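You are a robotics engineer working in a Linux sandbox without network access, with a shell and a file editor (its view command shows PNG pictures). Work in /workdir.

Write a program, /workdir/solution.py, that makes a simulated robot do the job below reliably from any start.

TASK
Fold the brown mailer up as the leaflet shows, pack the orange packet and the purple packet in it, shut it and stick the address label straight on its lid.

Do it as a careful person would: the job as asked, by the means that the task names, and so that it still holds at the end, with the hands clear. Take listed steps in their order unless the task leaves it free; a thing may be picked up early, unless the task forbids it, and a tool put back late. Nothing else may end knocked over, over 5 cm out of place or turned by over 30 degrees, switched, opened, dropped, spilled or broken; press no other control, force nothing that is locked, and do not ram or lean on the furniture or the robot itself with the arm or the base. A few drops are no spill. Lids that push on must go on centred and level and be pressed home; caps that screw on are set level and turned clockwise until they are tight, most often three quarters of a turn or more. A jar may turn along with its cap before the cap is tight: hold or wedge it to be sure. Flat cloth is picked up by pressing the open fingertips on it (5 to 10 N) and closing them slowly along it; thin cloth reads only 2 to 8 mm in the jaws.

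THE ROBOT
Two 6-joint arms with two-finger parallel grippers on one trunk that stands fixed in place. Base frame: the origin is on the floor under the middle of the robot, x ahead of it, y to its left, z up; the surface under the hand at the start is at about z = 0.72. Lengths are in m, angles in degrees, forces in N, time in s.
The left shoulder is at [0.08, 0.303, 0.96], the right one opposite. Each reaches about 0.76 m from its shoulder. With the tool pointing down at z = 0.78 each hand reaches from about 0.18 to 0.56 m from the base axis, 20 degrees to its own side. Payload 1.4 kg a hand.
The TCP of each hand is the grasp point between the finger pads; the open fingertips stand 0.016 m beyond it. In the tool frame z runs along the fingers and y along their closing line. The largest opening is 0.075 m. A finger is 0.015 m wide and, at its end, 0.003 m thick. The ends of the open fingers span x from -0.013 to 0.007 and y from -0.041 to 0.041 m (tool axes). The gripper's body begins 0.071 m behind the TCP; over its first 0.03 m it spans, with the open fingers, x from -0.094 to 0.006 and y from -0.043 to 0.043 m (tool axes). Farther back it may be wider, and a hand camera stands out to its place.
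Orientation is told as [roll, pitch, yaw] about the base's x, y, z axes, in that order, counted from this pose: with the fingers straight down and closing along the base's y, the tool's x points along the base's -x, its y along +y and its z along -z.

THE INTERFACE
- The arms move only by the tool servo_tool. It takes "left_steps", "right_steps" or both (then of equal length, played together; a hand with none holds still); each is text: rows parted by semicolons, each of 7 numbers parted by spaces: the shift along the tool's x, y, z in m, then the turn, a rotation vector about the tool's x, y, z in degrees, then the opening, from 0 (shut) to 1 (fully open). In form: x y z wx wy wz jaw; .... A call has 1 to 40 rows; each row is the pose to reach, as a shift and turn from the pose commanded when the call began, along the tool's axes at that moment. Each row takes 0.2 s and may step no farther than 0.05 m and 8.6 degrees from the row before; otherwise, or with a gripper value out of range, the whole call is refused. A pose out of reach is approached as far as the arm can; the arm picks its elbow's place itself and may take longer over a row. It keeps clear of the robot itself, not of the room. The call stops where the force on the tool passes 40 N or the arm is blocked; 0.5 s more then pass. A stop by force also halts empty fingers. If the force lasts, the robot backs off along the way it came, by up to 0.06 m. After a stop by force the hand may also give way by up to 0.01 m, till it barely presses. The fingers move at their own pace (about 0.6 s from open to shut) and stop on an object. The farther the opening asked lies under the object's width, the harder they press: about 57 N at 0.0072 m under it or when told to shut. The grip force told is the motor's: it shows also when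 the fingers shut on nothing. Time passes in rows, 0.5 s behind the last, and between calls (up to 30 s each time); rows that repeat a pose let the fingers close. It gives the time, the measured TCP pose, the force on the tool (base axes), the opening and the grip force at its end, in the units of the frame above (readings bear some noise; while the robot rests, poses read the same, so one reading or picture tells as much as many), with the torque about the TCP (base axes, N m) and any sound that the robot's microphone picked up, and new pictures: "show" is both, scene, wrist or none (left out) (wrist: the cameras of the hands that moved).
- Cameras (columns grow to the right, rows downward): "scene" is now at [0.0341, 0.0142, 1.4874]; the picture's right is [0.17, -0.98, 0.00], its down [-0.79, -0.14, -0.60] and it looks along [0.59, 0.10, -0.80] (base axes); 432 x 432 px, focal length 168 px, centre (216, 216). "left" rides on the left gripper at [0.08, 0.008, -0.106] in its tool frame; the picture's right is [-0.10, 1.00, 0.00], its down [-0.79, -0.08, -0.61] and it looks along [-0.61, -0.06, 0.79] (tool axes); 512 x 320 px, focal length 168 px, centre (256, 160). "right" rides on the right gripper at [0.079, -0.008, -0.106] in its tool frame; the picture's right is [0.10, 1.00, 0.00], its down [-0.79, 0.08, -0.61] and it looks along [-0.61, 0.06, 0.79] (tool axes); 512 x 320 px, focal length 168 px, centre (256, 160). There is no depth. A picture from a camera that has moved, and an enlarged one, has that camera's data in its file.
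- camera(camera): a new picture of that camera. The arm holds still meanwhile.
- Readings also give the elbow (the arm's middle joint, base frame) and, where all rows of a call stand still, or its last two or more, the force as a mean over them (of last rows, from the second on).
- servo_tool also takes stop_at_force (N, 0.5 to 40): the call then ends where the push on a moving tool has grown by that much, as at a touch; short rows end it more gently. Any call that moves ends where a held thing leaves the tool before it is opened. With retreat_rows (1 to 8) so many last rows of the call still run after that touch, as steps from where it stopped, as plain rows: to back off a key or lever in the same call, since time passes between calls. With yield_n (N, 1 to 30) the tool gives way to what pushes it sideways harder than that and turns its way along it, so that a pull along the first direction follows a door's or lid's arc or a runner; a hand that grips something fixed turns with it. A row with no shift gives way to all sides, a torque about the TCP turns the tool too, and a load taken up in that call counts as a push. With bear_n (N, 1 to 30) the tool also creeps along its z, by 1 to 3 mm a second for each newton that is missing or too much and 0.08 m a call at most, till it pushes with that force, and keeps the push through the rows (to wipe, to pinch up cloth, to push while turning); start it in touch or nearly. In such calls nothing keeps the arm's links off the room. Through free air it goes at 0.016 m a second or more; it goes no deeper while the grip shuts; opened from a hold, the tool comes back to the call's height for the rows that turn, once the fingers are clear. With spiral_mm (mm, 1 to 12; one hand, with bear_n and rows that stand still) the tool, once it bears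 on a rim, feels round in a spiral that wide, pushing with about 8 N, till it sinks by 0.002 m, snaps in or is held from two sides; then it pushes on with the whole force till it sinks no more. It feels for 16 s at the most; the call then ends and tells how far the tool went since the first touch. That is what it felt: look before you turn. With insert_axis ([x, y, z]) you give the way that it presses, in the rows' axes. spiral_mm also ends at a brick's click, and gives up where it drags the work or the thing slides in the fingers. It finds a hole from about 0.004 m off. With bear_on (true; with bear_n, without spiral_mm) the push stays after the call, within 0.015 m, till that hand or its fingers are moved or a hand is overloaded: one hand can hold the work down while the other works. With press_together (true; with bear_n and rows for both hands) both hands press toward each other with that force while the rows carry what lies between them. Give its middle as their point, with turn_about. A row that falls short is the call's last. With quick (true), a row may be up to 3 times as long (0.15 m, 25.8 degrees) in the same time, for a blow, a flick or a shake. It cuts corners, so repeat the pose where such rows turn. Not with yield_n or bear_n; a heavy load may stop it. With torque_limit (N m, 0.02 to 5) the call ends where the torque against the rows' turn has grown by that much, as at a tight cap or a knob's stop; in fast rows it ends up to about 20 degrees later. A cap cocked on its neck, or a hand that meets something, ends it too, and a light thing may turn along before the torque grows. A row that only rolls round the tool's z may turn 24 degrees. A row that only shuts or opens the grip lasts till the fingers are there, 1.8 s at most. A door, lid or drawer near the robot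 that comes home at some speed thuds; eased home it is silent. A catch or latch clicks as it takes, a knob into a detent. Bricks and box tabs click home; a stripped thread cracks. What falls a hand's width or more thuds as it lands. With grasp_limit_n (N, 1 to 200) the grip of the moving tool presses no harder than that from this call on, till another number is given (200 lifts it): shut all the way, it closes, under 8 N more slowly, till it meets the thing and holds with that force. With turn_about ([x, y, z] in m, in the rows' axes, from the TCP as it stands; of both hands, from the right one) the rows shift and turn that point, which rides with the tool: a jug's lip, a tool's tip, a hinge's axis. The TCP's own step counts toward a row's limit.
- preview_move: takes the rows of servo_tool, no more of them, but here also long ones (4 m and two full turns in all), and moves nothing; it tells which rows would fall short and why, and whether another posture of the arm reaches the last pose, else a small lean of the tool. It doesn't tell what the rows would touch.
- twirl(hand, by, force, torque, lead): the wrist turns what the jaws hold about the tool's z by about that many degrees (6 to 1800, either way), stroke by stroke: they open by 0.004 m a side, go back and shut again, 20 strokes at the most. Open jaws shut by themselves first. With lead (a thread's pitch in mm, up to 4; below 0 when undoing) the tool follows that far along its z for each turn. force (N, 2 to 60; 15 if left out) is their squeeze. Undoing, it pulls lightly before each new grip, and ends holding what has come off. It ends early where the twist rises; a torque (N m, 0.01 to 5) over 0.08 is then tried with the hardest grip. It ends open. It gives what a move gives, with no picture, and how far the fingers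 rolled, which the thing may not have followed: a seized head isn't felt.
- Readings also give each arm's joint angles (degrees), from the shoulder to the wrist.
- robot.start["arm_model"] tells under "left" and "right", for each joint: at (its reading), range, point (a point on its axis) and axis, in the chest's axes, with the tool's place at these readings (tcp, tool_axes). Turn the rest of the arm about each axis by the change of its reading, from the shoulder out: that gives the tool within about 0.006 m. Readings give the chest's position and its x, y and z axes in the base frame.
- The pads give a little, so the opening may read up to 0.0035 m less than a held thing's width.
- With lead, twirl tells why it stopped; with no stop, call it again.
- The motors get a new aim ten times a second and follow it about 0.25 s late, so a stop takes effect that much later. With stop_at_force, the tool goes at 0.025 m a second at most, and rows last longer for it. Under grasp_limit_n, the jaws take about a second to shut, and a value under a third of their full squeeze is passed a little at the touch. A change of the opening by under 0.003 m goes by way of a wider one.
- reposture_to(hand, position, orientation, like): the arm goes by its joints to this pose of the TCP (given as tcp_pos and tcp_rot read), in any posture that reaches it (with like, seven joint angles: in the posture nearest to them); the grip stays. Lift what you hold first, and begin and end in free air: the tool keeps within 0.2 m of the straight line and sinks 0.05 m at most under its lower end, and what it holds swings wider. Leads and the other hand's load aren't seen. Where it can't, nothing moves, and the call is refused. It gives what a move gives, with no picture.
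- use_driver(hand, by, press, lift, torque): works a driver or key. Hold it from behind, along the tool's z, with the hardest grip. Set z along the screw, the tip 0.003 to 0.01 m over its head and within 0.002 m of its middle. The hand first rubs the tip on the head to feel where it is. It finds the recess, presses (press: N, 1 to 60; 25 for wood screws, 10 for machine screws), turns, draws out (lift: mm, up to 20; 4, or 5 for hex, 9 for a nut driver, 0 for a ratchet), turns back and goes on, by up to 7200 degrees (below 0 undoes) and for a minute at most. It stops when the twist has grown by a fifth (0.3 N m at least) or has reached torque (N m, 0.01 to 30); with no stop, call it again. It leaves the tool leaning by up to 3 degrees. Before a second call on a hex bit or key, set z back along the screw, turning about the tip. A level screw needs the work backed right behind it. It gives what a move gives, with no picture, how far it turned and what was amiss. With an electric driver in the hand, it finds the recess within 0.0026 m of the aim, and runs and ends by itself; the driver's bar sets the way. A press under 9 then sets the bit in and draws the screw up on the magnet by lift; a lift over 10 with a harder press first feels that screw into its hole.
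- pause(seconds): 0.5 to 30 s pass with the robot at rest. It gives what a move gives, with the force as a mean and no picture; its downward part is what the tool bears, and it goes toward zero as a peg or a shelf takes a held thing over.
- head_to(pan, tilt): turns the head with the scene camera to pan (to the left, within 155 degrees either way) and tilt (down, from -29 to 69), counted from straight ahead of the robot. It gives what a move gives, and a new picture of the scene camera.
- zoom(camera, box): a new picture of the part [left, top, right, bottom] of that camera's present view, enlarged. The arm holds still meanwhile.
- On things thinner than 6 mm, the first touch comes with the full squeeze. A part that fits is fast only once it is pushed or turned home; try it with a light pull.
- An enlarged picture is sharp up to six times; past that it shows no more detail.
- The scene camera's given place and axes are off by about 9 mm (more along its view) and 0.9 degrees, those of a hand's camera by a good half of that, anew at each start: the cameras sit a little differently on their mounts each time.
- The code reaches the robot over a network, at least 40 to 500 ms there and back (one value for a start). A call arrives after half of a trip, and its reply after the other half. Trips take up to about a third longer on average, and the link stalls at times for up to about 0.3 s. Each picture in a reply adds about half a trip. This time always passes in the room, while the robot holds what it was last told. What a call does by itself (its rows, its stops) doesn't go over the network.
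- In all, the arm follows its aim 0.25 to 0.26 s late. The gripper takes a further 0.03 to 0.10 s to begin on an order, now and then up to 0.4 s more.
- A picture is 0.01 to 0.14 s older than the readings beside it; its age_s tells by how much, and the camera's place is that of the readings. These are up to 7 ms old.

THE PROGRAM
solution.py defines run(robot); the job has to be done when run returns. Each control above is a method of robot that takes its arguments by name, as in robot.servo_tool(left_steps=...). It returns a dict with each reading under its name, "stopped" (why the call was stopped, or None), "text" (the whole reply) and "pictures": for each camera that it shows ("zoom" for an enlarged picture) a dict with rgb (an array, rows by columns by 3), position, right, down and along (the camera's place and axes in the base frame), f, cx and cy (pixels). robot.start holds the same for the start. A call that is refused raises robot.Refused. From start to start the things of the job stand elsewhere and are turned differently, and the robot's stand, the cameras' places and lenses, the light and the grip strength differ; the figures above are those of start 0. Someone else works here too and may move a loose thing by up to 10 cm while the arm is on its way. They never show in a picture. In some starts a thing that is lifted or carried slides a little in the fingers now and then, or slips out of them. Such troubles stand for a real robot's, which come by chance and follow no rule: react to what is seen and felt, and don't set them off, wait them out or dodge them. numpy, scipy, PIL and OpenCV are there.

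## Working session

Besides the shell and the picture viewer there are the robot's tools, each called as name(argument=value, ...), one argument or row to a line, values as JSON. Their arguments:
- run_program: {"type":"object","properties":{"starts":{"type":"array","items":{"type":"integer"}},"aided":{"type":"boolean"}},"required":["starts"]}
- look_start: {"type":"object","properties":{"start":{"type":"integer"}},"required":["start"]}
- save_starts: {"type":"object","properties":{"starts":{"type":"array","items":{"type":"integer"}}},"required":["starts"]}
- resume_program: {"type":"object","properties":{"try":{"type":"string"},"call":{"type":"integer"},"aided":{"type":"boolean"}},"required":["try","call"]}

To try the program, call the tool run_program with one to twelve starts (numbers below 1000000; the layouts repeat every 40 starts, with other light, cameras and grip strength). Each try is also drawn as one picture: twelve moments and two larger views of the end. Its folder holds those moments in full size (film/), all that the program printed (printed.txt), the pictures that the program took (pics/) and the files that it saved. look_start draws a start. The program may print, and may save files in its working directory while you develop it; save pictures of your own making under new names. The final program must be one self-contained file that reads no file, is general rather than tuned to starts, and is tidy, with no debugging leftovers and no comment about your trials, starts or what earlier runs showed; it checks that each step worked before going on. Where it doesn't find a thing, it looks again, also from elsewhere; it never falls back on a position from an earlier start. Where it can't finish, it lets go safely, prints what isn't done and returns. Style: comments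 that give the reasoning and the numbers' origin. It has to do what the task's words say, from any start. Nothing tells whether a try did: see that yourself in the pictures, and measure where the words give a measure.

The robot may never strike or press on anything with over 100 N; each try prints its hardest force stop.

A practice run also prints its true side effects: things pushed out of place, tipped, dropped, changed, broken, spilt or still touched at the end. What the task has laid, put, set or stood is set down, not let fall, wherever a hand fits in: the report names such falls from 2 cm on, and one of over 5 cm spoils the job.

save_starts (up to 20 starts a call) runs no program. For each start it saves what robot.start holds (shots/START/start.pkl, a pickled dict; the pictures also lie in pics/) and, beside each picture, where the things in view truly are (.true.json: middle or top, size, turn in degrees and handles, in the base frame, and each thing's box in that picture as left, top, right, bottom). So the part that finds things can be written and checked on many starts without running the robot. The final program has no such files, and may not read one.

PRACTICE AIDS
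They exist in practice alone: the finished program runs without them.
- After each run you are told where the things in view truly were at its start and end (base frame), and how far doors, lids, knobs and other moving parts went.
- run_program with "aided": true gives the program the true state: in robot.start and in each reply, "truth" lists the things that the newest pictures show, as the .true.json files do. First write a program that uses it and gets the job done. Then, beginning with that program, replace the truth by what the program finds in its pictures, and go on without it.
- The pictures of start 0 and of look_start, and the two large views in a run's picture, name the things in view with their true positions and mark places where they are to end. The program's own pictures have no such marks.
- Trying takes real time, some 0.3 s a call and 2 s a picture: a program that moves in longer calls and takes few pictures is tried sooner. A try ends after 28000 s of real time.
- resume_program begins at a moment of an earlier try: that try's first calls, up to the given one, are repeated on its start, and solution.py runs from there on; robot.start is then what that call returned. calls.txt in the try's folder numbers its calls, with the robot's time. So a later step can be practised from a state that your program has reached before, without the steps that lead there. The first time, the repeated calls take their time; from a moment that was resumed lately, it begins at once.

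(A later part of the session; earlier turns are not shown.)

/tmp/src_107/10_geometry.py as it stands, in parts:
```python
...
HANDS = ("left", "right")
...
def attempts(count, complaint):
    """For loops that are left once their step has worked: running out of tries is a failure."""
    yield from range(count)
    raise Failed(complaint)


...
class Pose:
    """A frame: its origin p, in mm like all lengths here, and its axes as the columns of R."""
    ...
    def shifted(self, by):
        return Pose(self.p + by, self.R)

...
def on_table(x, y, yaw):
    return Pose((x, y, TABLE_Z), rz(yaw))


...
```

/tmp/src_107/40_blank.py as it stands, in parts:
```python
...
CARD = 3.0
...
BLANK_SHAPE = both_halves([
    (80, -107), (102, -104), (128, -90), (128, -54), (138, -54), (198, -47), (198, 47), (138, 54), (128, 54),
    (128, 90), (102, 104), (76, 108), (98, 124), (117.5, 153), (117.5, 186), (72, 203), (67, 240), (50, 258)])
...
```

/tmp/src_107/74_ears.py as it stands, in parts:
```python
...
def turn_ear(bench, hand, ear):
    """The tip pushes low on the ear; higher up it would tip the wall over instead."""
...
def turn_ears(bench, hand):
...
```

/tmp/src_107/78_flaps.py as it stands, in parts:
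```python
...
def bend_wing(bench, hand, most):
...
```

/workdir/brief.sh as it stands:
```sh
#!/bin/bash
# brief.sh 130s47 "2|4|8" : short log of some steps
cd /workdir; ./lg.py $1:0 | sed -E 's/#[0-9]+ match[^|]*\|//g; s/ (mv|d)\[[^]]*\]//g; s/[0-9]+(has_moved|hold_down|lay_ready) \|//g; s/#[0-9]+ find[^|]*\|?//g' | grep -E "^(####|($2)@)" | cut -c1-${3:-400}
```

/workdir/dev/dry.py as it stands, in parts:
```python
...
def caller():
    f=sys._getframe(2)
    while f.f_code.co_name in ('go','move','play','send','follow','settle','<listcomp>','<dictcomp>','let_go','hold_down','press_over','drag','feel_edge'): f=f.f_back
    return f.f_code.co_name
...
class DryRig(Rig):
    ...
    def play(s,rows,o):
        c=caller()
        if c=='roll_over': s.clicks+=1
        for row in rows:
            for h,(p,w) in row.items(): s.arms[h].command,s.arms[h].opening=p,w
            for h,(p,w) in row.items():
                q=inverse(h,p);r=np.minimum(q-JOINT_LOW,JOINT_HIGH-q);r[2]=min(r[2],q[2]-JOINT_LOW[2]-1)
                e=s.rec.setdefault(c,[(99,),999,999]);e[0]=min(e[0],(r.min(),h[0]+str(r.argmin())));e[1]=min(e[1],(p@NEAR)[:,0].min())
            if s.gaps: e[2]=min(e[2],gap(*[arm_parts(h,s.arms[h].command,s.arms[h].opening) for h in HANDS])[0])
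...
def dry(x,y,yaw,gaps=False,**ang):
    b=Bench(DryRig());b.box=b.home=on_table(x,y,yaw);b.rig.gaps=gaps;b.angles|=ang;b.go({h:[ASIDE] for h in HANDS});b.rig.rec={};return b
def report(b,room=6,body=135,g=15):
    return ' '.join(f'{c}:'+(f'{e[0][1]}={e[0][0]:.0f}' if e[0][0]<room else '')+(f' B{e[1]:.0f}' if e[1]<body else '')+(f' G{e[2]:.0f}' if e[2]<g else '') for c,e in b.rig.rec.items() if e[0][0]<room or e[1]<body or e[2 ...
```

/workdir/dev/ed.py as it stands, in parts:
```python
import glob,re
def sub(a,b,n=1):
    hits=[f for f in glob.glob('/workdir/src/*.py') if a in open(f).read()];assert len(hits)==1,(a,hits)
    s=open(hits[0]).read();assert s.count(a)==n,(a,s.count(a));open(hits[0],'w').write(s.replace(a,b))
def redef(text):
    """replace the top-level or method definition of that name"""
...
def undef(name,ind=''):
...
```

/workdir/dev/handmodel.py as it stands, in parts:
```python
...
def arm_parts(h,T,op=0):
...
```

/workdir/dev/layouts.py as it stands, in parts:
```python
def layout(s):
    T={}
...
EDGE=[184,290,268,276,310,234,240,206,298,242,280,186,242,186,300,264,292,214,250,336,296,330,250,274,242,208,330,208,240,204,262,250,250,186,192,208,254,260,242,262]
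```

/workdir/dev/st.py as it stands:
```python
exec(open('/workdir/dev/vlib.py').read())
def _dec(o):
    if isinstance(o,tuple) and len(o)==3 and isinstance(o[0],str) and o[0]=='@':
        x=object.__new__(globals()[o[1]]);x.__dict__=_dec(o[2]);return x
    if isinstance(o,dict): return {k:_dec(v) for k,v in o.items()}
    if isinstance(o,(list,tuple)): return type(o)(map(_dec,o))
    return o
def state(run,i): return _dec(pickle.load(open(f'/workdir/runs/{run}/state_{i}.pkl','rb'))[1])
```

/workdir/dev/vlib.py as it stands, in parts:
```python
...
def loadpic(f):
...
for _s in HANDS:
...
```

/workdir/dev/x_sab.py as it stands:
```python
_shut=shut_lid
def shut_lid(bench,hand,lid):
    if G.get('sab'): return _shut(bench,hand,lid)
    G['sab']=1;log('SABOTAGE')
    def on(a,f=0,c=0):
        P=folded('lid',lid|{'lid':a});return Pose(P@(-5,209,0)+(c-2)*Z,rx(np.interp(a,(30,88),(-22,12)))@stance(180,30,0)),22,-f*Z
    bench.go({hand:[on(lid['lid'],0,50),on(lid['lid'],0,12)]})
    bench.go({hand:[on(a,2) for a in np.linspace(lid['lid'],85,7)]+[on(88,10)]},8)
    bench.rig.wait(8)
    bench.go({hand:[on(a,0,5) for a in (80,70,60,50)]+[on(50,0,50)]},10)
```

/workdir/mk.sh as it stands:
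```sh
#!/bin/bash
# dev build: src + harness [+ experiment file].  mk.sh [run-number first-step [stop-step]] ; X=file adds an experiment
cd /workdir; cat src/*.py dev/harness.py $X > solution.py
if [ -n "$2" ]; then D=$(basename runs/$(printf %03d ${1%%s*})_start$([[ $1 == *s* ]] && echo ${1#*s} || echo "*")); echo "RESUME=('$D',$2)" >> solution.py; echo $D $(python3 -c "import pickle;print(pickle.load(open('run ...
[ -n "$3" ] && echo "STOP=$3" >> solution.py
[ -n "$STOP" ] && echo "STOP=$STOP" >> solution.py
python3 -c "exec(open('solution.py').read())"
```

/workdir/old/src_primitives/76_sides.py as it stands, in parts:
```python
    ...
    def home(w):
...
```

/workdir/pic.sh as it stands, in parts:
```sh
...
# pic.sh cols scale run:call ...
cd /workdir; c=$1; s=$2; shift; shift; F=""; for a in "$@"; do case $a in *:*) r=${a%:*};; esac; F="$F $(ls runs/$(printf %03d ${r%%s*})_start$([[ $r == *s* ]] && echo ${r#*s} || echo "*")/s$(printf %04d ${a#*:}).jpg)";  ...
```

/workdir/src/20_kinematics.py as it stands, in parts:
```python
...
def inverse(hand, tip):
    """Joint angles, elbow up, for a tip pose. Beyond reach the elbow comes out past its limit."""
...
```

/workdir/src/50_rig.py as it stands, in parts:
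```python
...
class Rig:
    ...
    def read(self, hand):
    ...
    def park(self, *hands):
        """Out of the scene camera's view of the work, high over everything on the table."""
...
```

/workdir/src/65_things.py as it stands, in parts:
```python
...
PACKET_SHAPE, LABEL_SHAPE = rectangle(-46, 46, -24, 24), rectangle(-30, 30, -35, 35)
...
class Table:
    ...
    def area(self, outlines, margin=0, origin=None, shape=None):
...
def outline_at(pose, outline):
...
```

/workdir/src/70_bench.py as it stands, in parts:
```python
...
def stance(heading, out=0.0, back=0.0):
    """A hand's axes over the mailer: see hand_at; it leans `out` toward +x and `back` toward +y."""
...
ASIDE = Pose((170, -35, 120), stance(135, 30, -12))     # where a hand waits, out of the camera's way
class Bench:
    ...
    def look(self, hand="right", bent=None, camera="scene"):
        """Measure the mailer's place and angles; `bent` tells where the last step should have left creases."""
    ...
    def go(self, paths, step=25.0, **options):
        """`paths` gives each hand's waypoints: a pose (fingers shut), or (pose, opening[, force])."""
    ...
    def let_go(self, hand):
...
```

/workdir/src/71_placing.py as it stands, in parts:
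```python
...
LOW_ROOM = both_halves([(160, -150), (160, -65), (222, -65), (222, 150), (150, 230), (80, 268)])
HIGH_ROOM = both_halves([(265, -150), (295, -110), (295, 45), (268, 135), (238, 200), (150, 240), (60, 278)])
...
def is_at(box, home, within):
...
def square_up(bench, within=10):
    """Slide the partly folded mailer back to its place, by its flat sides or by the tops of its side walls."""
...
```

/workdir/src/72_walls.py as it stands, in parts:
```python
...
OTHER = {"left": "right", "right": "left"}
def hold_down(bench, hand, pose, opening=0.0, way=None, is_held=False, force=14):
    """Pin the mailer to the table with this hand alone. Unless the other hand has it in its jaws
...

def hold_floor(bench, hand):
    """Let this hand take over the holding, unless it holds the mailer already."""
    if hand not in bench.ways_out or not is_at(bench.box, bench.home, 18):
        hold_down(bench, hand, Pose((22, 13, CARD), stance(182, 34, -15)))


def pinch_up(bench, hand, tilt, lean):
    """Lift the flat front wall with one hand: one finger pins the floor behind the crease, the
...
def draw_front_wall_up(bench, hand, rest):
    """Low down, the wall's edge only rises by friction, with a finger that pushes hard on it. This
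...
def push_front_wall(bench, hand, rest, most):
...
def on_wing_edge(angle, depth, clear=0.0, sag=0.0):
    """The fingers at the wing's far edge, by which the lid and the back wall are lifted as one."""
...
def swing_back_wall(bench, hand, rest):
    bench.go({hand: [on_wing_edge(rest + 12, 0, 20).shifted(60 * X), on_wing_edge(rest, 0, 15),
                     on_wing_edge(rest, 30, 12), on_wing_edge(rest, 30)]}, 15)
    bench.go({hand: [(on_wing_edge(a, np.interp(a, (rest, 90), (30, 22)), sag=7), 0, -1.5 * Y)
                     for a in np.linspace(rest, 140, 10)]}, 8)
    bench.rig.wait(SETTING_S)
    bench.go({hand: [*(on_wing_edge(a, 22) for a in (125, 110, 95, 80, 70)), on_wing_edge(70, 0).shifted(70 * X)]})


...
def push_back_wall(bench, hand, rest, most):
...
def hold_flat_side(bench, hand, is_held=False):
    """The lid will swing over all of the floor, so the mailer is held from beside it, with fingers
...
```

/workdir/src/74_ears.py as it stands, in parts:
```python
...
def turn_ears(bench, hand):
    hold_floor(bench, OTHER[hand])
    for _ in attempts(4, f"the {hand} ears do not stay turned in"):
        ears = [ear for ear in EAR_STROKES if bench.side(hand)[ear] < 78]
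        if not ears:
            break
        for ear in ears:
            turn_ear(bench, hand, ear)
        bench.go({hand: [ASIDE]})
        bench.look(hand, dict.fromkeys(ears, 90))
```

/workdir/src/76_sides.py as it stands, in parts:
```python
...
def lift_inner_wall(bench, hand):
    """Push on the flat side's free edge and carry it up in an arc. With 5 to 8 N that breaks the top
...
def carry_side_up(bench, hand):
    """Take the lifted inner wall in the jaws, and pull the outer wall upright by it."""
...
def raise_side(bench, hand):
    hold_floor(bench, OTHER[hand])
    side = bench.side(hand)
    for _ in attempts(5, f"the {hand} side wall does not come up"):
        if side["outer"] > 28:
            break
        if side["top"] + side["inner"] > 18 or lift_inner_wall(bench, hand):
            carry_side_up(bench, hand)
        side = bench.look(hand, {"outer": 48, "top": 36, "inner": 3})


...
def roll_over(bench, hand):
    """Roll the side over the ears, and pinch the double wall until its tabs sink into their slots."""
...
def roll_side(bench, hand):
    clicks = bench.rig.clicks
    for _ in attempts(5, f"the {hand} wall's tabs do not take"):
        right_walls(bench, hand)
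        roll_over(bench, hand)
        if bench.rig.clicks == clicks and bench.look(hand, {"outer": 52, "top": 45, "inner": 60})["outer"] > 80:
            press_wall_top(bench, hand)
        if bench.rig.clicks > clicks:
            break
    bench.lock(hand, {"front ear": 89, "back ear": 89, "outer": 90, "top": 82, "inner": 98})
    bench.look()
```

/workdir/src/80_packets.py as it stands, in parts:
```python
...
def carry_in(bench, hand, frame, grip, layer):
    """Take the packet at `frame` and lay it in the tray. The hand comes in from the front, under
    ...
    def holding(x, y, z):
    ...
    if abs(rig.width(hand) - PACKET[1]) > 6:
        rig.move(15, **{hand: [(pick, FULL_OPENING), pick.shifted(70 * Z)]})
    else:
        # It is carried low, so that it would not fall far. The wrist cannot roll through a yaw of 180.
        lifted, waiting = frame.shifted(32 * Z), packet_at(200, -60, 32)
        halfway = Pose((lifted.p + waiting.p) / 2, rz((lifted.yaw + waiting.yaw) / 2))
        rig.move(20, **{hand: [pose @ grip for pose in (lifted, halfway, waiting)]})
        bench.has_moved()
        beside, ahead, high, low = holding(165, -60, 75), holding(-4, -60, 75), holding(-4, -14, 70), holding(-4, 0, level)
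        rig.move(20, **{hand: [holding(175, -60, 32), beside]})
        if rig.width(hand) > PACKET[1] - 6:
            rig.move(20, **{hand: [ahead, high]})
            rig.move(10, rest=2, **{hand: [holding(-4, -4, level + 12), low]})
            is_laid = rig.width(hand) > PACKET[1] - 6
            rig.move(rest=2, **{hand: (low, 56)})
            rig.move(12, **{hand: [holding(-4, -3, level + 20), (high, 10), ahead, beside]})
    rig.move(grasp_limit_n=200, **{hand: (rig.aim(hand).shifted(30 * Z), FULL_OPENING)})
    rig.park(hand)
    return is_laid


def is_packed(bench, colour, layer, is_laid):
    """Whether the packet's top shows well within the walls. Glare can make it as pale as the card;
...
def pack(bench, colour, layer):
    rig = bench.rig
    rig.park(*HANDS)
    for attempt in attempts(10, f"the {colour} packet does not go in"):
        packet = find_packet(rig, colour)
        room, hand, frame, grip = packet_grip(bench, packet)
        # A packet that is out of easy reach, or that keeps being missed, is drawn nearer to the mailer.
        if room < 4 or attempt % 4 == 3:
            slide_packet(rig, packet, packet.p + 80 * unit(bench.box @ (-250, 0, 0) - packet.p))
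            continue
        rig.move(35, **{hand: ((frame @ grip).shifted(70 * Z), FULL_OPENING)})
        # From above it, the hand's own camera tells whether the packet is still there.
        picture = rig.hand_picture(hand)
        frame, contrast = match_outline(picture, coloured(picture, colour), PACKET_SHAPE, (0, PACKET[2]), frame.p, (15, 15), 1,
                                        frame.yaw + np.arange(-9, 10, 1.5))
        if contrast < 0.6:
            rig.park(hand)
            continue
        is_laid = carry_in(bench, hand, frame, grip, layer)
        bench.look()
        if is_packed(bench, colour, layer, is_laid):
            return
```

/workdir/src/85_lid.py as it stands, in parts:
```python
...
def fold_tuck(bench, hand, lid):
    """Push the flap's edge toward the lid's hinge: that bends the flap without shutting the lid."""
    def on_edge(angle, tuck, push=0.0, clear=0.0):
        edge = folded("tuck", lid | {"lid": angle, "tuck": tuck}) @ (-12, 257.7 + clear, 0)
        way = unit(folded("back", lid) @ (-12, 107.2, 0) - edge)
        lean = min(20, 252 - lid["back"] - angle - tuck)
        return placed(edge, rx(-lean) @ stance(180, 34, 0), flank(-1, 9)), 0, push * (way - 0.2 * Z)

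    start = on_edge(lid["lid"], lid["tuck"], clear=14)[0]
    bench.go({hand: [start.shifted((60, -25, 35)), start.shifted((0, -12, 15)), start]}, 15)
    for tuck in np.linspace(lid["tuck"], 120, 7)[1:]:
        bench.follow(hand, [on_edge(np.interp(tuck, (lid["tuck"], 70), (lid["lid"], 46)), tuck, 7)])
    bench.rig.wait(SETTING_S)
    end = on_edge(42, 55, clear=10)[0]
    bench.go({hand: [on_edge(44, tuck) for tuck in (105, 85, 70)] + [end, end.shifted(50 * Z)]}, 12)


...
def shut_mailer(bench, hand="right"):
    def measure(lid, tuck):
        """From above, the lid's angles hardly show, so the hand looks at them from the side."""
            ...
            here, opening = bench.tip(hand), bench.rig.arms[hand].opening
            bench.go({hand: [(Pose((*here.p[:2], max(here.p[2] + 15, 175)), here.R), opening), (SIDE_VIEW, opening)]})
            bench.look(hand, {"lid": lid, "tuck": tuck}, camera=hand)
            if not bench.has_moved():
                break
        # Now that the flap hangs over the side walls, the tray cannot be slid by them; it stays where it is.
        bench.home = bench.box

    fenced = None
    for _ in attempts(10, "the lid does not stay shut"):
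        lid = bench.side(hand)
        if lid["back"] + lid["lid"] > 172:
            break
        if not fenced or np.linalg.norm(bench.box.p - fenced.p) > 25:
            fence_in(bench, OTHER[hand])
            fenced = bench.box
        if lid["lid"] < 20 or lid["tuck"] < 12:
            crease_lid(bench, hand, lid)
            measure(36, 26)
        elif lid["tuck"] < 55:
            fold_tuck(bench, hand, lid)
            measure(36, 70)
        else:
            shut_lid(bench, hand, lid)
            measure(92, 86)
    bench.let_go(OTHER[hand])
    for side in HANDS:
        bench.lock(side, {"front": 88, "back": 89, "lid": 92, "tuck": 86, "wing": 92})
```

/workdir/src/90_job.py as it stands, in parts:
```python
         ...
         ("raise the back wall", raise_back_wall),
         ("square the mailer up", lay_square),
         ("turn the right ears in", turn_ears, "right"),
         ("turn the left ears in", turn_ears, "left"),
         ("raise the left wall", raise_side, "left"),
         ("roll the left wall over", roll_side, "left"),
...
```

View /workdir/runs/141_start116/film/09_347s.png

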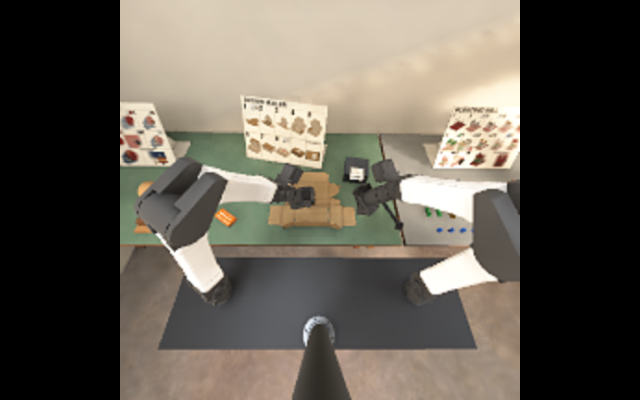

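```bash
cd /workdir && cat dev/swept.py; cat dev/layouts.py | head -30
```

```text
__name__='x';exec(open('/workdir/dev/dry.py').read())
B=on_table(375,0,-90);rows=dry(B,ALL);H=np.full((18,16),999.);W={}
for w,hands,st,A in rows:
    if 'right' in hands:
        a=B.inverse()@np.vstack(list(arm_parts('right',st['right'][0],round(st['right'][1])).values()));a=a[a[:,2]<130]
        i=((a[:,1]+200)//25).astype(int).clip(0,17);j=((a[:,0]-140)//15).astype(int).clip(0,15);np.minimum.at(H,(i,j),a[:,2])
        b=a[a[:,2]<88]
        if len(b) and b[:,0].max()>235: W[w]=max(W.get(w,(0,)),tuple(b[b[:,0].argmax()].round().astype(int).tolist()))
print('     ',*[f'{140+15*j:3d}' for j in range(16)])
for i in range(17,-1,-1): print(f'{-200+25*i:5d}',*[f'{v:3.0f}' if v<999 else '  .' for v in H[i]])
for w,v in W.items(): print(v,w)
def layout(s):
    T={}
    for c in('scene','left','right'): T|={t['name']:t for t in json.load(open(f'/workdir/shots/{s}/pics/000_{c}.true.json'))['things']}
    return {n.split()[0]:on_table(*np.array(T[n]['centre'][:2])*1000,T[n]['yaw']) for n in('brown mailer','orange packet','purple packet','address label') if n in T}
EDGE=[184,290,268,276,310,234,240,206,298,242,280,186,242,186,300,264,292,214,250,336,296,330,250,274,242,208,330,208,240,204,262,250,250,186,192,208,254,260,242,262]
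```

```bash
cd /workdir && cat > dev/swept.py <<'E'
__name__='x';exec(open('/workdir/dev/dry.py').read())
PTS={}
_p=DryRig.play
def play(s,rows,o):
    f=sys._getframe(1)
    while f.f_code.co_name in ('go','move','play','send','follow','settle','<listcomp>','<dictcomp>','let_go','hold_down','press_over','drag'): f=f.f_back
    c=f.f_code.co_name
    if c=='roll_over': s.clicks+=1
    for row in rows:
        for h,(p,w) in row.items():
            s.arms[h].command,s.arms[h].opening=p,w
            if h=='right':
                a=b.box.inverse()@np.vstack(list(arm_parts(h,p,round(w)).values()));PTS.setdefault(c,[]).append(a[a[:,2]<90])
DryRig.play=play
b=on_table(0,0,0);b=type('B',(),{'box':on_table(378,30,-90)});b=dry(378,30,-90);PTS.clear();h='right'
def aside(): b.let_go(h);b.go({h:[ASIDE]})
pinch_up(b,h,-3,33);aside();draw_front_wall_up(b,h,20);push_front_wall(b,h,45,147)
def hold_front(): hold_down(b,h,Pose((46,48,CARD),stance(180,40,-1)),64);aside()
def hold_back(): hold_down(b,h,Pose((48,76,CARD),stance(180,32,-4)));aside()
hold_front();hold_back();hold_flat_side(b,h);aside();swing_back_wall(b,h,22);push_back_wall(b,h,78,147)
b.angles|=dict(front=88,back=87);hold_floor(b,h);aside()
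turn_ear(b,h,'back ear');PTS['back ear']=PTS.pop('turn_ear');turn_ear(b,h,'front ear');aside()
lift_inner_wall(b,h);carry_side_up(b,h);b.angles|={'right outer':48,'right top':36};roll_over(b,h);bend_wing(b,h,165)
im=np.full((600,1500,3),255,'u1')
for k,names in enumerate((list(PTS)[:list(PTS).index('hold_floor')],list(PTS)[list(PTS).index('hold_floor'):])):
  px=lambda a:np.rint(np.c_[k*700+100+a[:,0],330-a[:,1]]).astype(np.int32)
  cv2.polylines(im,[px(HIGH_ROOM[:7]),px(BLANK_SHAPE[:18])],False,(0,0,0),2)
  for i,c in enumerate(names):
    a=np.vstack(PTS[c])
    if not len(a): continue
    col=[int(v) for v in cv2.cvtColor(np.uint8([[[i*22,255,200]]]),cv2.COLOR_HSV2BGR)[0,0]]
    hull=cv2.approxPolyDP(cv2.convexHull(a[:,:2].astype('f4')),5,True)[:,0]
    cv2.polylines(im,[px(hull)],True,col,1);cv2.putText(im,c,(k*700+430,40+22*i),0,.6,col,2);print(c,np.rint(hull[hull[:,0]>130]).astype(int).tolist())
cv2.imwrite('/tmp/m.png',im)
E
python3 dev/swept.py; python3 - <<'E'
exec(open('/workdir/dev/st.py').read());exec(open('/workdir/dev/layouts.py').read())
for s in range(40):
    L=layout(s).get('address')
    if L is not None and L.p[1]>-262: print(s,EDGE[s],np.rint(L.p[:2]),round(L.yaw),end=' | ')
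E
```

```text
pinch_up [[137, -38]]
aside [[290, 17], [281, 46], [250, 90], [289, -37]]
draw_front_wall_up [[156, -107], [155, -154]]
push_front_wall [[181, -13], [178, -129]]
hold_front [[219, 64], [219, 28]]
hold_back [[213, 86], [213, 50]]
hold_flat_side [[289, -37], [286, 31], [250, 90], [156, 56], [143, 29], [166, -46], [200, -64]]
swing_back_wall [[139, 197]]
push_back_wall [[197, 187], [144, 195], [198, 87]]
hold_floor [[190, 5], [188, -29]]
back ear [[185, -117], [266, -60], [280, -6], [246, 128], [216, 188], [144, -109]]
turn_ear [[279, -41], [244, -142], [273, -100]]
lift_inner_wall [[239, 47], [177, 46], [149, 10], [135, -35], [187, -156], [223, -161], [233, -156], [257, -54], [257, 4]]
carry_side_up [[228, 41], [144, -152], [188, -152], [235, -44]]
roll_over [[139, 18], [163, -39]]
bend_wing [[271, -41], [277, -1], [258, 55], [160, -48], [206, -72], [244, -69]]
6 240 [ 495. -254.] -83 | 19 336 [ 464. -233.] -91 | 26 330 [ 558. -204.] -104 | 30 262 [ 570. -250.] -84 | 34 192 [ 462. -234.] -81 | 36 254 [ 570. -181.] -98 | 38 242 [ 471. -259.] -56 | 
```

View /tmp/m.png

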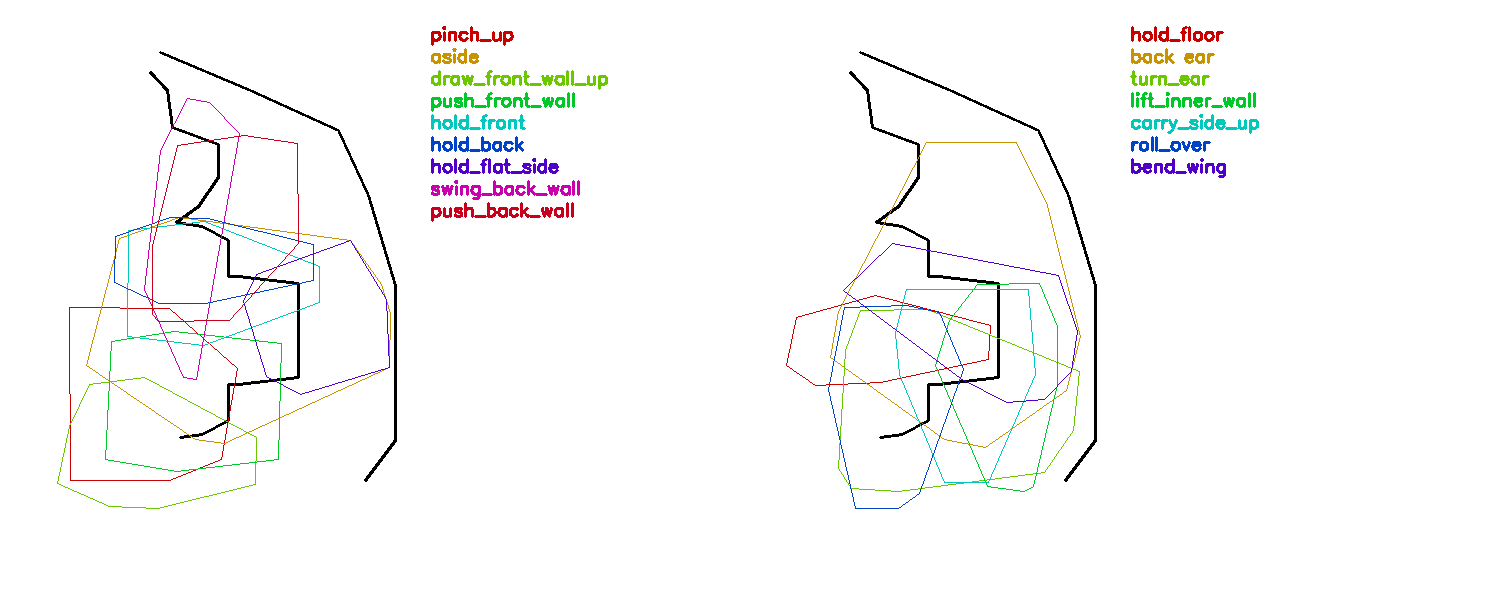

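```bash
cd /workdir && python3 - <<'E'
exec(open('dev/ed.py').read())
redef('''
def lay_square(bench, behind):
    """With its lid up, the mailer needs room only as far `behind` its middle as the hands go. So it can lie
    farther back, and as near the robot's middle as the things beside it allow, to suit both hands alike."""
    table = bench.table
    packets = table.area([outline_at(packet, PACKET_SHAPE) for packet in bench.packets.values()])
    for y in np.linspace(30, bench.home.p[1], 12):
        bench.home = on_table(max(372, table.edge + 48), y, -90)
        if not any((cells * table.area([outline_at(bench.home, np.minimum(room, (np.inf, depth)))])).any()
                   for cells, room, depth in ((packets, LOW_ROOM, 110), (table.taken, HIGH_ROOM, behind))):
            break
    square_up(bench, within)
'''.replace("bench, behind):","bench, behind, within):"))
sub('''("square the mailer up", lay_square),''','''("square the mailer up", lay_square, 200, 10),''')
sub('''         ("raise the left wall"''','''         ("make room for the sides", lay_square, 110, 18),
         ("raise the left wall"''')
sub('''                     for a in np.linspace(rest, 140, 10)]}, 8)''','''                     for a in np.linspace(rest, 137, 10)]}, 4)''')
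sub('''    bench.go({hand: [(on_wing_edge(a, np.interp(a, (rest, 90)''','''    # A crease resists the more the faster it is bent, and the lid's own crease bears over half of that.
    bench.go({hand: [(on_wing_edge(a, np.interp(a, (rest, 90)''')
sub('''    if hand not in bench.ways_out or not is_at(bench.box, bench.home, 18):''','''    if not (hand in bench.ways_out and bench.rig.arms[hand].in_step and is_at(bench.box, bench.home, 18)):''')
sub('''    hold_floor(bench, OTHER[hand])
    for _ in attempts(4, f"the {hand} ears''','''    for _ in attempts(4, f"the {hand} ears''')
sub('''        for ear in ears:
''','''        hold_floor(bench, OTHER[hand])
        for ear in ears:
''')
sub('''    hold_floor(bench, OTHER[hand])
    side = bench.side(hand)
    for _ in attempts(5, f"the {hand} side wall does not come up"):
        if side["outer"] > 28:
            break
''','''    side = bench.side(hand)
    for _ in attempts(5, f"the {hand} side wall does not come up"):
        if side["outer"] > 28:
            break
        hold_floor(bench, OTHER[hand])
''')
sub('''        beside, ahead, high, low = holding(165, -60, 75), holding(-4, -60, 75), holding(-4, -14, 70), holding(-4, 0, level)
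''','''        # It crosses the walls 40 mm above them, since it may have slid in the jaws and hang lower.
        beside, ahead, high, low = holding(165, -60, 96), holding(-4, -60, 96), holding(-4, -14, 92), holding(-4, 0, level)
''')
sub('''{hand: [holding(-4, -4, level + 12), low]}''','''{hand: [holding(-4, -14, 70), holding(-4, -4, level + 12), low]}''')
sub('''[holding(-4, -3, level + 20), (high, 10), ahead, beside]''','''[holding(-4, -3, level + 20), (holding(-4, -14, 70), 10), ahead, beside]''')
sub('''        is_laid = carry_in(bench, hand, frame, grip, layer)
        bench.look()
        if is_packed(bench, colour, layer, is_laid):
            return
''','''        is_laid = carry_in(bench, hand, frame, grip, layer)
        aimed_at = bench.box
        bench.look()
        if is_packed(bench, colour, layer, is_laid and is_at(bench.box, aimed_at, 18)):
            return
''')
sub('''    rig.park(*HANDS)
    for attempt in attempts(10, f"the {colour} packet does not go in"):
''','''    for attempt in attempts(10, f"the {colour} packet does not go in"):
        square_up(bench, 30)
        rig.park(*HANDS)
''')
E
cat > /tmp/t.py <<'E'
__name__='x';exec(open('/workdir/dev/dry.py').read())
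for x,y in ((372,30),(372,90),(372,115),(372,140),(384,160)):
    b=dry(x,y,-90,gaps=True,front=88,back=87)
    turn_ears(b,'right');turn_ears(b,'left');print(x,y,report(b))
E
python3 /tmp/t.py; grep -h "is_packed" runs/1[34]*/log.txt | sed 's/.* c//' | sort -n | head -12 | tr '\n' ' '
```

```text
372 30 turn_ear: G8
372 90 turn_ear: G8
372 115 turn_ear: G8
372 140 turn_ear:l2=5 G8
384 160 turn_ear: G8
0.00 0.03 0.19 0.19 0.19 0.19 0.19 0.19 0.19 0.39 0.40 0.44 
```

```bash
cd /workdir && python3 - <<'E'
exec(open('dev/ed.py').read())
sub('''np.interp(tuck, (lid["tuck"], 70), (lid["lid"], 46))''','''np.interp(tuck - lid["tuck"], (0, 35), (lid["lid"], 46))''')
sub('''    end = on_edge(42, 55, clear=10)[0]
    bench.go({hand: [on_edge(44, tuck) for tuck in (105, 85, 70)] + [end, end.shifted(50 * Z)]}, 12)
''','''    # A lid that has been shut before stays too low by itself, and is carried back up by its flap.
    way = ((44, 105), (44, 85), (44, 70)) if lid["lid"] < 43 else ((36, 116, 6), (30, 105, 5), (30, 85, 2), (30, 70))
    end = on_edge(way[-1][0] - 2, 55, clear=10)[0]
    bench.go({hand: [on_edge(*point) for point in way] + [end, end.shifted(50 * Z)]}, 12)
''')
sub("    fenced = None\n","    fenced, is_creased = None, False\n")
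sub('''        elif lid["tuck"] < 55:
            fold_tuck(bench, hand, lid)
            measure(36, 70)
        else:
            shut_lid(bench, hand, lid)
            measure(92, 86)
''','''        elif lid["tuck"] < 55 or not is_creased:
            fold_tuck(bench, hand, lid)
            measure(36, 70)
            is_creased = True
        else:
            shut_lid(bench, hand, lid)
            measure(92, 86)
            is_creased = False
''')
E
cp runs/134_start84/state_17.pkl runs/134_start84/state_18.pkl; X=dev/x_sab.py ./mk.sh 134s84 18 19
```

```text
134_start84 404
```

resume_program(
  try="134_start84",
  call=404,
  aided=true,
)

```text
start 84: the program ran to its end; ended at 1448 s after 241 calls; force stops 0; side effects: none; picture: runs/142_start84/film.png
truly, at the start (base frame, m): brown mailer middle [0.482, 0.138, 0.721], turned 153.0 degrees; orange packet middle [0.371, 0.377, 0.728], turned -80.0 degrees; brown mailer inside top [0.48, 0.135, 0.723], turned 153.0 degrees; purple packet middle [0.54, 0.371, 0.728], turned 140.0 degrees; address label middle [0.551, -0.284, 0.795], turned -58.0 degrees; brown mailer right inner wall middle [0.329, 0.217, 0.721], turned to 0.0 degrees (shut 90.0, open 0.0); brown mailer right wall top middle [0.356, 0.203, 0.721], turned to 0.0 degrees (shut 90.0, open 0.0); brown mailer right outer wall middle [0.384, 0.189, 0.721], turned to -0.0 degrees (shut 90.0, open 0.0); brown mailer right front ear middle [0.427, 0.255, 0.721], turned to -0.0 degrees (shut 90.0, open 0.0); brown mailer right back ear middle [0.355, 0.115, 0.721], turned to 0.0 degrees (shut 90.0, open 0.0); brown mailer front wall middle [0.519, 0.209, 0.721], turned to 0.0 degrees (shut 90.0, open 0.0); brown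 mailer right lid wing middle [0.328, 0.039, 0.721], turned to 0.0 degrees (shut 90.0, open 0.0); brown mailer tuck flap middle [0.375, -0.069, 0.721], turned to -0.0 degrees (shut 90.0, open 0.0); brown mailer back wall middle [0.445, 0.067, 0.721], turned to -0.0 degrees (shut 90.0, open 0.0); brown mailer lid middle [0.41, -0.003, 0.721], turned to -0.0 degrees (shut 90.0, open 0.0); brown mailer left lid wing middle [0.491, -0.045, 0.721], turned to 0.0 degrees (shut 90.0, open 0.0)
truly, at the end (base frame, m): brown mailer middle [0.385, 0.026, 0.721], turned -81.0 degrees; orange packet middle [0.392, 0.023, 0.731], turned 99.0 degrees; brown mailer inside top [0.389, 0.026, 0.723], turned -81.0 degrees; purple packet middle [0.391, 0.024, 0.747], turned 99.0 degrees; address label middle [0.551, -0.284, 0.795], turned -58.0 degrees; brown mailer back wall middle [0.436, 0.033, 0.749], turned to 91.3 degrees (shut 90.0, open 0.0); brown mailer lid middle [0.4, 0.028, 0.813], turned to 42.6 degrees (shut 90.0, open 0.0); brown mailer left inner wall middle [0.373, 0.101, 0.75], turned to 95.7 degrees (shut 90.0, open 0.0); brown mailer left wall top middle [0.373, 0.105, 0.777], turned to 83.5 degrees (shut 90.0, open 0.0); brown mailer left outer wall middle [0.372, 0.108, 0.749], turned to 89.5 degrees (shut 90.0, open 0.0); brown mailer left lid wing middle [0.375, 0.095, 0.8], turned to 94.2 degrees (shut 90.0, open 0.0); brown mailer right back ear middle [0.425, -0.049, 0.747], turned to 89.5 degrees (shut 90.0, open 0.0); brown mailer front wall middle [0.333, 0.018, 0.749], turned to 91.4 degrees (shut 90.0, open 0.0); brown mailer right inner wall middle [0.396, -0.05, 0.75], turned to 97.1 degrees (shut 90.0, open 0.0); brown mailer right lid wing middle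 [0.396, -0.044, 0.8], turned to 93.8 degrees (shut 90.0, open 0.0); brown mailer right wall top middle [0.397, -0.054, 0.777], turned to 82.1 degrees (shut 90.0, open 0.0)
truly, parts that move: brown mailer right inner wall turns from 90 (shut) to 0 (open) degrees: 0 at the start, 0 to 97.5 on the way, 97.1 at the end; brown mailer right wall top turns from 90 (shut) to 0 (open) degrees: 0 at the start, 0 to 82.1 on the way, 82.1 at the end; brown mailer right outer wall turns from 90 (shut) to 0 (open) degrees: -0 at the start, -0 to 89.6 on the way, 89.6 at the end; brown mailer right front ear turns from 90 (shut) to 0 (open) degrees: -0 at the start, -0 to -0 on the way, -0 at the end; brown mailer right back ear turns from 90 (shut) to 0 (open) degrees: 0 at the start, 0 to 89.5 on the way, 89.5 at the end; brown mailer front wall turns from 90 (shut) to 0 (open) degrees: 0 at the start, 0 to 91.4 on the way, 91.4 at the end; brown mailer right lid wing turns from 90 (shut) to 0 (open) degrees: 0 at the start, 0 to 94.2 on the way, 93.8 at the end; brown mailer tuck flap turns from 90 (shut) to 0 (open) degrees: -0 at the start, -0.7 to 122.1 on the way, 67.8 at the end
```

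```bash
cd /workdir; ./lg.py 142s84:18; grep -E "fold_tuck|shut_lid" runs/142_start84/trace.txt | cut -c1-130 | sed 's/  */ /g;s/\[ /[/g' | sed -n '16,75p'
```

```text
#### 142_start84
18@404 [382 21] -87 | ! 413 crease_lid:10 right the arm would meet the robot's body; short by 0.004 m and 0.0 degrees) | 418shut_mail d[6 10 -4] MIS=0.040 B=91. Lid=28. Tk=39 | 419has_moved mv[-5 -9 4] | 421shut_mail Lw=99/94 | 445shut_mail d[-1 -15 0] Tk=56 | 446has_moved mv[0 15 1] | SABOTAGE | ! limit 450 shut_lid:5 right 3 of 9 | 455shut_mail Lid=52. | 479shut_mail d[-3 -1 2] Lid=41. Tk=72 Rw=90/94 | 480has_moved mv[3 1 -2] | 503shut_mail d[2 12 -1] Lid=52. Tk=63 | 504has_moved mv[-2 -12 1] | 530shut_mail d[-1 -13 0] Lid=41. Tk=71 | 531has_moved mv[1 13 0] | 559shut_mail d[1 13 -2] Lid=52. Tk=63 | 560has_moved mv[0 -13 2] | 586shut_mail d[0 -12 2] Lid=41. Tk=73 | 587has_moved mv[1 12 -2] Lid=47/43 | 589shut_mail Lid=41. | 614shut_mail d[3 13 -1] Lid=52. Tk=63 | 615has_moved mv[-3 -12 1] | 641shut_mail d[-2 -13 1] Lid=41. Tk=71 | 642has_moved mv[3 13 -1] Lid=48/43 | 644shut_mail Lid=41. | EXC Failed('the lid does not stay shut') ['shut_mailer:for _ in attempts(10, "the lid does not ', 'attempts:raise Failed(complaint)']
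#438 t1016 fold_tuck:11 d[-1 -15 -0] Tk=95 H17 |r [-17 -46 76] e[0 -3 0] F[2 -4 1]
#439 t1018 fold_tuck:11 d[-1 -15 -0] Lid=25 Tk=105 H16 |r [-16 -21 74] e[1 -8 -2] F[-2 1 0]
#440 t1019 fold_tuck:11 d[-1 -15 -0] Lid=27 Tk=100 H17 |r [-17 -29 73] e[1 0 1] F[4 -6 2]
#441 t1020 fold_tuck:11 d[-1 -15 -0] Lid=29 Tk=96 H17 |r [-17 -36 71] e[0 -2 0] F[0 -1 0]
#443 t1033 fold_tuck:16 d[-1 -15 -0] Tk=58 H16 |r [-17 -82 167] e[0 1 -2] F[0 -1 -4]
#450 t1050 shut_lid:5 d[-0 0 1] H16 |r [-4 4 156] e[1 -1 0] F[5 -11 -2] w21.9
#451 t1056 shut_lid:6 d[-0 0 1] Lid=86 Tk=37 H17 |r [-3 -50 59] e[-15 19 17] F[4 -3 24] w21.9
#453 t1069 shut_lid:8 d[-1 2 1] Lid=53 Tk=48 H16 |r [-4 -26 167] e[1 0 -2] F[-1 0 -2] w22.2
#457 t1081 fold_tuck:9 d[0 -0 1] H16 |r [-17 -98 97] e[0 0 2] F[3 -5 1] w0.2
#458 t1083 fold_tuck:11 d[1 -2 1] tilt1 Lid=41 Tk=86 H17 |r [-19 -58 92] e[-1 -8 2] F[2 -8 2] w0.2
#459 t1085 fold_tuck:11 d[-2 -2 -0] Lid=45 Tk=74 H17 |r [-16 -70 92] e[0 -2 1] F[2 -5 0] w0.2
#460 t1086 fold_tuck:11 d[-2 -2 -0] Lid=47 Tk=71 H16 |r [-17 -74 91] e[1 -3 -1] F[-2 6 -2] w0.2
#461 t1087 fold_tuck:11 d[-1 -2 1] tilt1 Lid=42 Tk=93 H17 |r [-17 -56 87] e[1 -12 2] F[2 -8 1] w0.2
#462 t1088 fold_tuck:11 d[-1 -2 1] tilt1 Lid=44 Tk=86 H16 |r [-18 -62 88] e[0 -3 1] F[-2 3 1] w0.2
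#463 t1090 fold_tuck:11 d[-1 -2 1] Tk=80 H16 |r [-17 -66 90] e[0 -2 2] F[2 -5 0] w0.2
#464 t1091 fold_tuck:11 d[-1 -2 2] tilt1 Lid=40 Tk=100 H16 |r [-18 -49 86] e[1 -12 4] F[2 -10 3] w0.2
#465 t1092 fold_tuck:11 d[-2 -2 1] Lid=44 Tk=94 H16 |r [-16 -57 83] e[2 -6 1] F[-4 7 -2] w0.2
#466 t1093 fold_tuck:11 d[-2 -2 1] Tk=89 H16 |r [-17 -61 85] e[2 -3 2] F[3 -6 0] w0.2
#467 t1095 fold_tuck:11 d[-2 -2 1] tilt1 Tk=96 H15 |r [-15 -53 81] e[3 -24 3] F[-3 -1 4] w0.2
#468 t1096 fold_tuck:11 d[-2 -2 1] tilt1 Lid=47 Tk=94 H16 |r [-16 -55 79] e[3 -21 2] F[-2 2 4] w0.2
#469 t1097 fold_tuck:11 d[-2 -2 1] tilt1 H17 |r [-17 -56 79] e[3 -18 1] F[-1 3 1] w0.2
#470 t1098 fold_tuck:11 d[-2 -2 2] tilt2 Lid=44 Tk=108 H15 |r [-16 -41 75] e[2 -21 -2] F[-3 1 2] w0.2
#471 t1100 fold_tuck:11 d[-1 -2 2] tilt2 H15 |r [-17 -42 75] e[1 -14 -1] F[3 -3 2] w0.2
#472 t1100 fold_tuck:11 d[-1 -2 2] tilt2 H16 |r [-18 -43 75] e[1 -8 0] F[-1 1 1] w0.2
#473 t1102 fold_tuck:11 d[-2 -2 2] tilt2 Tk=122 H16 |r [-16 -26 73] e[0 -13 -4] F[-3 3 -1] w0.2
#474 t1103 fold_tuck:11 d[-1 -2 2] tilt2 Tk=120 H17 |r [-17 -31 72] e[0 -6 -2] F[1 -3 1] w0.2
#475 t1104 fold_tuck:11 d[-2 -2 2] tilt2 Lid=46 Tk=114 H16 |r [-17 -37 70] e[0 -5 -1] F[-2 1 0] w0.2
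#477 t1117 fold_tuck:16 d[-3 -1 2] Lid=42 Tk=68 H16 |r [-15 -64 195] e[2 0 -2] F[-1 3 -2] w0.2
#481 t1128 shut_lid:10 d[0 1 0] H17 |r [-15 -36 136] e[2 -4 1] F[0 -2 2] w46.4
#482 t1129 shut_lid:13 d[0 -0 0] tilt2 Lid=47 Tk=78 H16 |r [-14 -22 114] e[0 -4 0] F[3 -7 1] w46.4
#483 t1130 shut_lid:13 d[-1 -1 0] tilt1 Lid=54 Tk=84 H16 |r [-12 -20 104] e[0 -8 1] F[-1 0 2] w46.4
#484 t1132 shut_lid:13 d[-1 -1 0] tilt1 Lid=56 H16 |r [-14 -18 105] e[2 -8 -1] F[5 -7 0] w46.5
#485 t1133 shut_lid:13 d[-1 -1 0] tilt1 H17 |r [-16 -17 107] e[3 -7 0] F[3 -5 1] w46.5
#486 t1134 shut_lid:13 d[-4 -2 -1] Lid=72 H17 |r [-12 -25 81] e[-1 -14 -5] F[-4 3 -2] w46.0
#487 t1136 shut_lid:13 d[-3 -3 0] tilt1 Tk=89 H16 |r [-14 -22 85] e[2 -17 -8] F[0 -2 -1] w46.0
#488 t1136 shut_lid:13 d[-2 -3 1] tilt1 Lid=70 H15 |r [-15 -19 87] e[3 -17 -9] F[-3 -1 -2] w46.0
#489 t1138 shut_lid:13 d[-4 -5 0] Lid=76 Tk=82 H17 |r [-13 -25 76] e[-2 -10 -2] F[0 -1 2] w46.1
#490 t1139 shut_lid:13 d[-4 -5 0] H16 |r [-13 -25 76] e[1 -13 -6] F[4 -5 2] w46.4
#491 t1140 shut_lid:13 d[-3 -5 0] H16 |r [-14 -24 77] e[4 -16 -8] F[3 -6 0] w46.4
#492 t1142 shut_lid:13 d[-4 -5 0] Lid=78 Tk=79 H16 |r [-11 -29 68] e[-2 -5 0] F[4 -5 2] w46.4
#493 t1143 shut_lid:13 d[-4 -5 0] H15 |r [-13 -29 69] e[2 -9 -3] F[1 -3 0] w46.5
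#494 t1144 shut_lid:13 d[-3 -5 0] H16 |r [-14 -28 69] e[4 -11 -6] F[2 -3 -1] w46.5
#495 t1145 shut_lid:13 d[-2 -5 0] Lid=81 Tk=71 H16 |r [-14 -29 64] e[-5 -2 4] F[2 -6 2] w46.4
#496 t1147 shut_lid:16 d[-2 -2 0] Tk=68 H16 |r [-14 -34 63] e[-5 8 4] F[1 -2 3] w62.4
#497 t1149 shut_lid:16 d[-2 -2 0] Lid=83 Tk=62 H16 |r [-15 -40 61] e[-6 12 4] F[2 0 5] w72.8
#498 t1151 shut_lid:16 d[-2 -1 0] Tk=53 H16 |r [-15 -42 60] e[-7 18 7] F[1 1 8] w72.8
#499 t1153 shut_lid:16 d[-2 -1 0] Lid=86 Tk=42 H16 |r [-14 -44 57] e[-14 23 13] F[1 2 14] w72.7
#501 t1165 shut_lid:18 d[2 12 -1] Lid=53 Tk=56 H15 |r [-17 -53 122] e[0 1 -1] F[-2 3 -3] w72.4
#508 t1181 fold_tuck:9 d[0 0 0] H16 |r [-16 -97 82] e[1 -2 1] F[2 -4 1] w0.3
#509 t1183 fold_tuck:11 d[2 -15 0] Lid=44 Tk=82 H16 |r [-20 -54 82] e[-1 -7 2] F[2 -7 1] w0.3
#510 t1184 fold_tuck:11 d[2 -15 0] Lid=47 Tk=72 H16 |r [-17 -65 82] e[-1 2 0] F[1 -2 1] w0.3
#511 t1185 fold_tuck:11 d[2 -15 0] Tk=70 H17 |r [-17 -67 82] e[0 1 0] F[2 -5 0] w0.3
#512 t1187 fold_tuck:11 d[3 -14 1] tilt1 Lid=44 Tk=89 H17 |r [-19 -51 78] e[0 -9 0] F[2 -9 2] w0.3
#513 t1188 fold_tuck:11 d[1 -14 0] Lid=46 Tk=80 H16 |r [-18 -60 79] e[-1 -1 -1] F[-3 4 -1] w0.3
#514 t1189 fold_tuck:11 d[2 -14 0] Tk=78 H16 |r [-17 -62 80] e[0 -1 0] F[1 0 1] w0.3
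#515 t1191 fold_tuck:11 d[2 -13 1] tilt1 Lid=42 Tk=97 H16 |r [-18 -45 77] e[1 -10 2] F[3 -10 4] w0.3
#516 t1192 fold_tuck:11 d[1 -14 0] Lid=44 Tk=89 H17 |r [-17 -54 77] e[1 -2 0] F[2 -6 0] w0.3
#517 t1193 fold_tuck:11 d[1 -14 0] Tk=85 H18 |r [-18 -57 78] e[0 -1 1] F[0 0 2] w0.3
#518 t1194 fold_tuck:11 d[2 -14 0] tilt1 Lid=41 Tk=104 H17 |r [-17 -37 74] e[2 -10 -2] F[0 -1 -1] w0.3
#519 t1196 fold_tuck:11 d[1 -14 0] Lid=43 Tk=95 H17 |r [-17 -47 74] e[2 -3 -2] F[-2 4 -1] w0.3
```

```bash
cd /workdir && python3 - <<'E'
exec(open('dev/ed.py').read())
sub('''    # A lid that has been shut before stays too low by itself, and is carried back up by its flap.
    way = ((44, 105), (44, 85), (44, 70)) if lid["lid"] < 43 else ((36, 116, 6), (30, 105, 5), (30, 85, 2), (30, 70))
    end = on_edge(way[-1][0] - 2, 55, clear=10)[0]
    bench.go({hand: [on_edge(*point) for point in way] + [end, end.shifted(50 * Z)]}, 12)
''','''    end = on_edge(42, 55, clear=10)[0]
    bench.go({hand: [on_edge(44, tuck) for tuck in (105, 85, 70)] + [end, end.shifted(50 * Z)]}, 12)
''')
sub("    fenced, is_creased = None, False\n","    fenced = None\n")
sub('''        elif lid["tuck"] < 55 or not is_creased:
            fold_tuck(bench, hand, lid)
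            measure(36, 70)
            is_creased = True
        else:
            shut_lid(bench, hand, lid)
            measure(92, 86)
            is_creased = False
''','''        elif lid["tuck"] < 55:
            fold_tuck(bench, hand, lid)
            measure(36, 70)
        else:
            shut_lid(bench, hand, lid)
            measure(92, 86)
''')
sub('attempts(10, "the lid does','attempts(7, "the lid does')
E
./mk.sh; ./brief.sh 141 "17" 170 | grep -v "^$" | paste - - | sed 's/#### 141_start//;s/shut_mail/sm/g;s/has_moved/hm/g;s/  */ /g' | cut -c1-190
```

```text
109	17@493 [406 57] -92 | 506sm MIS=0.064 Lid=39. Tk=30 | 530sm MIS=0.020 Tk=68 | 557sm Lid=88/96 Tk=91 | 558hm
110	#### 141_start111
17@433 [397 32] -89 | 446sm MIS=0.038 Lid=33. Tk=42 | 470sm Tk=71 | 500sm Lid=87/94 Tk=100 | 503sm Lid=100/94 Tk=78	112
17@457 [406 23] -91 | 470sm MIS=0.073 Lid=32. Tk=41 | 494sm MIS=0.033 Tk=72 | 519sm MIS=0.033 Lid=88/96 Tk=99/83 | 522sm Lid=104/96 Tk=87/83	114
17@424 [406 65] -92 | 437sm MIS=0.065 Lid=37. Tk=36 | 461sm MIS=0.021 Tk=67 | 464sm MIS=0.020 | 490sm Lid=87/95 Tk=100 | 493sm Lid=92	115
17@377 [399 24] -90 | 390sm Lid=36. Tk=32 | 414sm Tk=68 | 439sm Lid=87/95 Tk=91/84 | 442sm Lid=92/95 Tk=84.	116
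117	17@348 [402 24] -91 | 361sm MIS=0.054 Lid=33. Tk=41 | 385sm MIS=0.023 Tk=71 | 412sm Lid=91/95 Tk=87 | 415sm Lid=87/95 Tk=93
118	17@401 [400 58] -91 | 414sm MIS=0.041 Lid=36. Tk=32 | 438sm Tk=70 | 462sm Lid=88/95 Tk=99 | 465sm Tk=84
119	17@518 [402 13] -90 | 531sm MIS=0.056 Lid=34. Tk=34 | 555sm MIS=0.045 Tk=70 | 579sm MIS=0.036 Lid=86/94 Tk=99 | 582sm Tk=93
124	17@409 [402 26] -91 | 422sm MIS=0.045 Lid=35. Tk=36 | 446sm Tk=69 | 470sm Lid=139/94 Tk=-87 Rw=105/93 | 473sm Lid=98/94 Tk=81
139	17@464 [450 -52] -59 | ! 473 drag:17 STOP r40 N | 483square_up | 495square_up | 505square_up | ! limit 506 hold_down:8 left 1 of 11 | ! limit 508 hold_down:12 left 1 of 7
```

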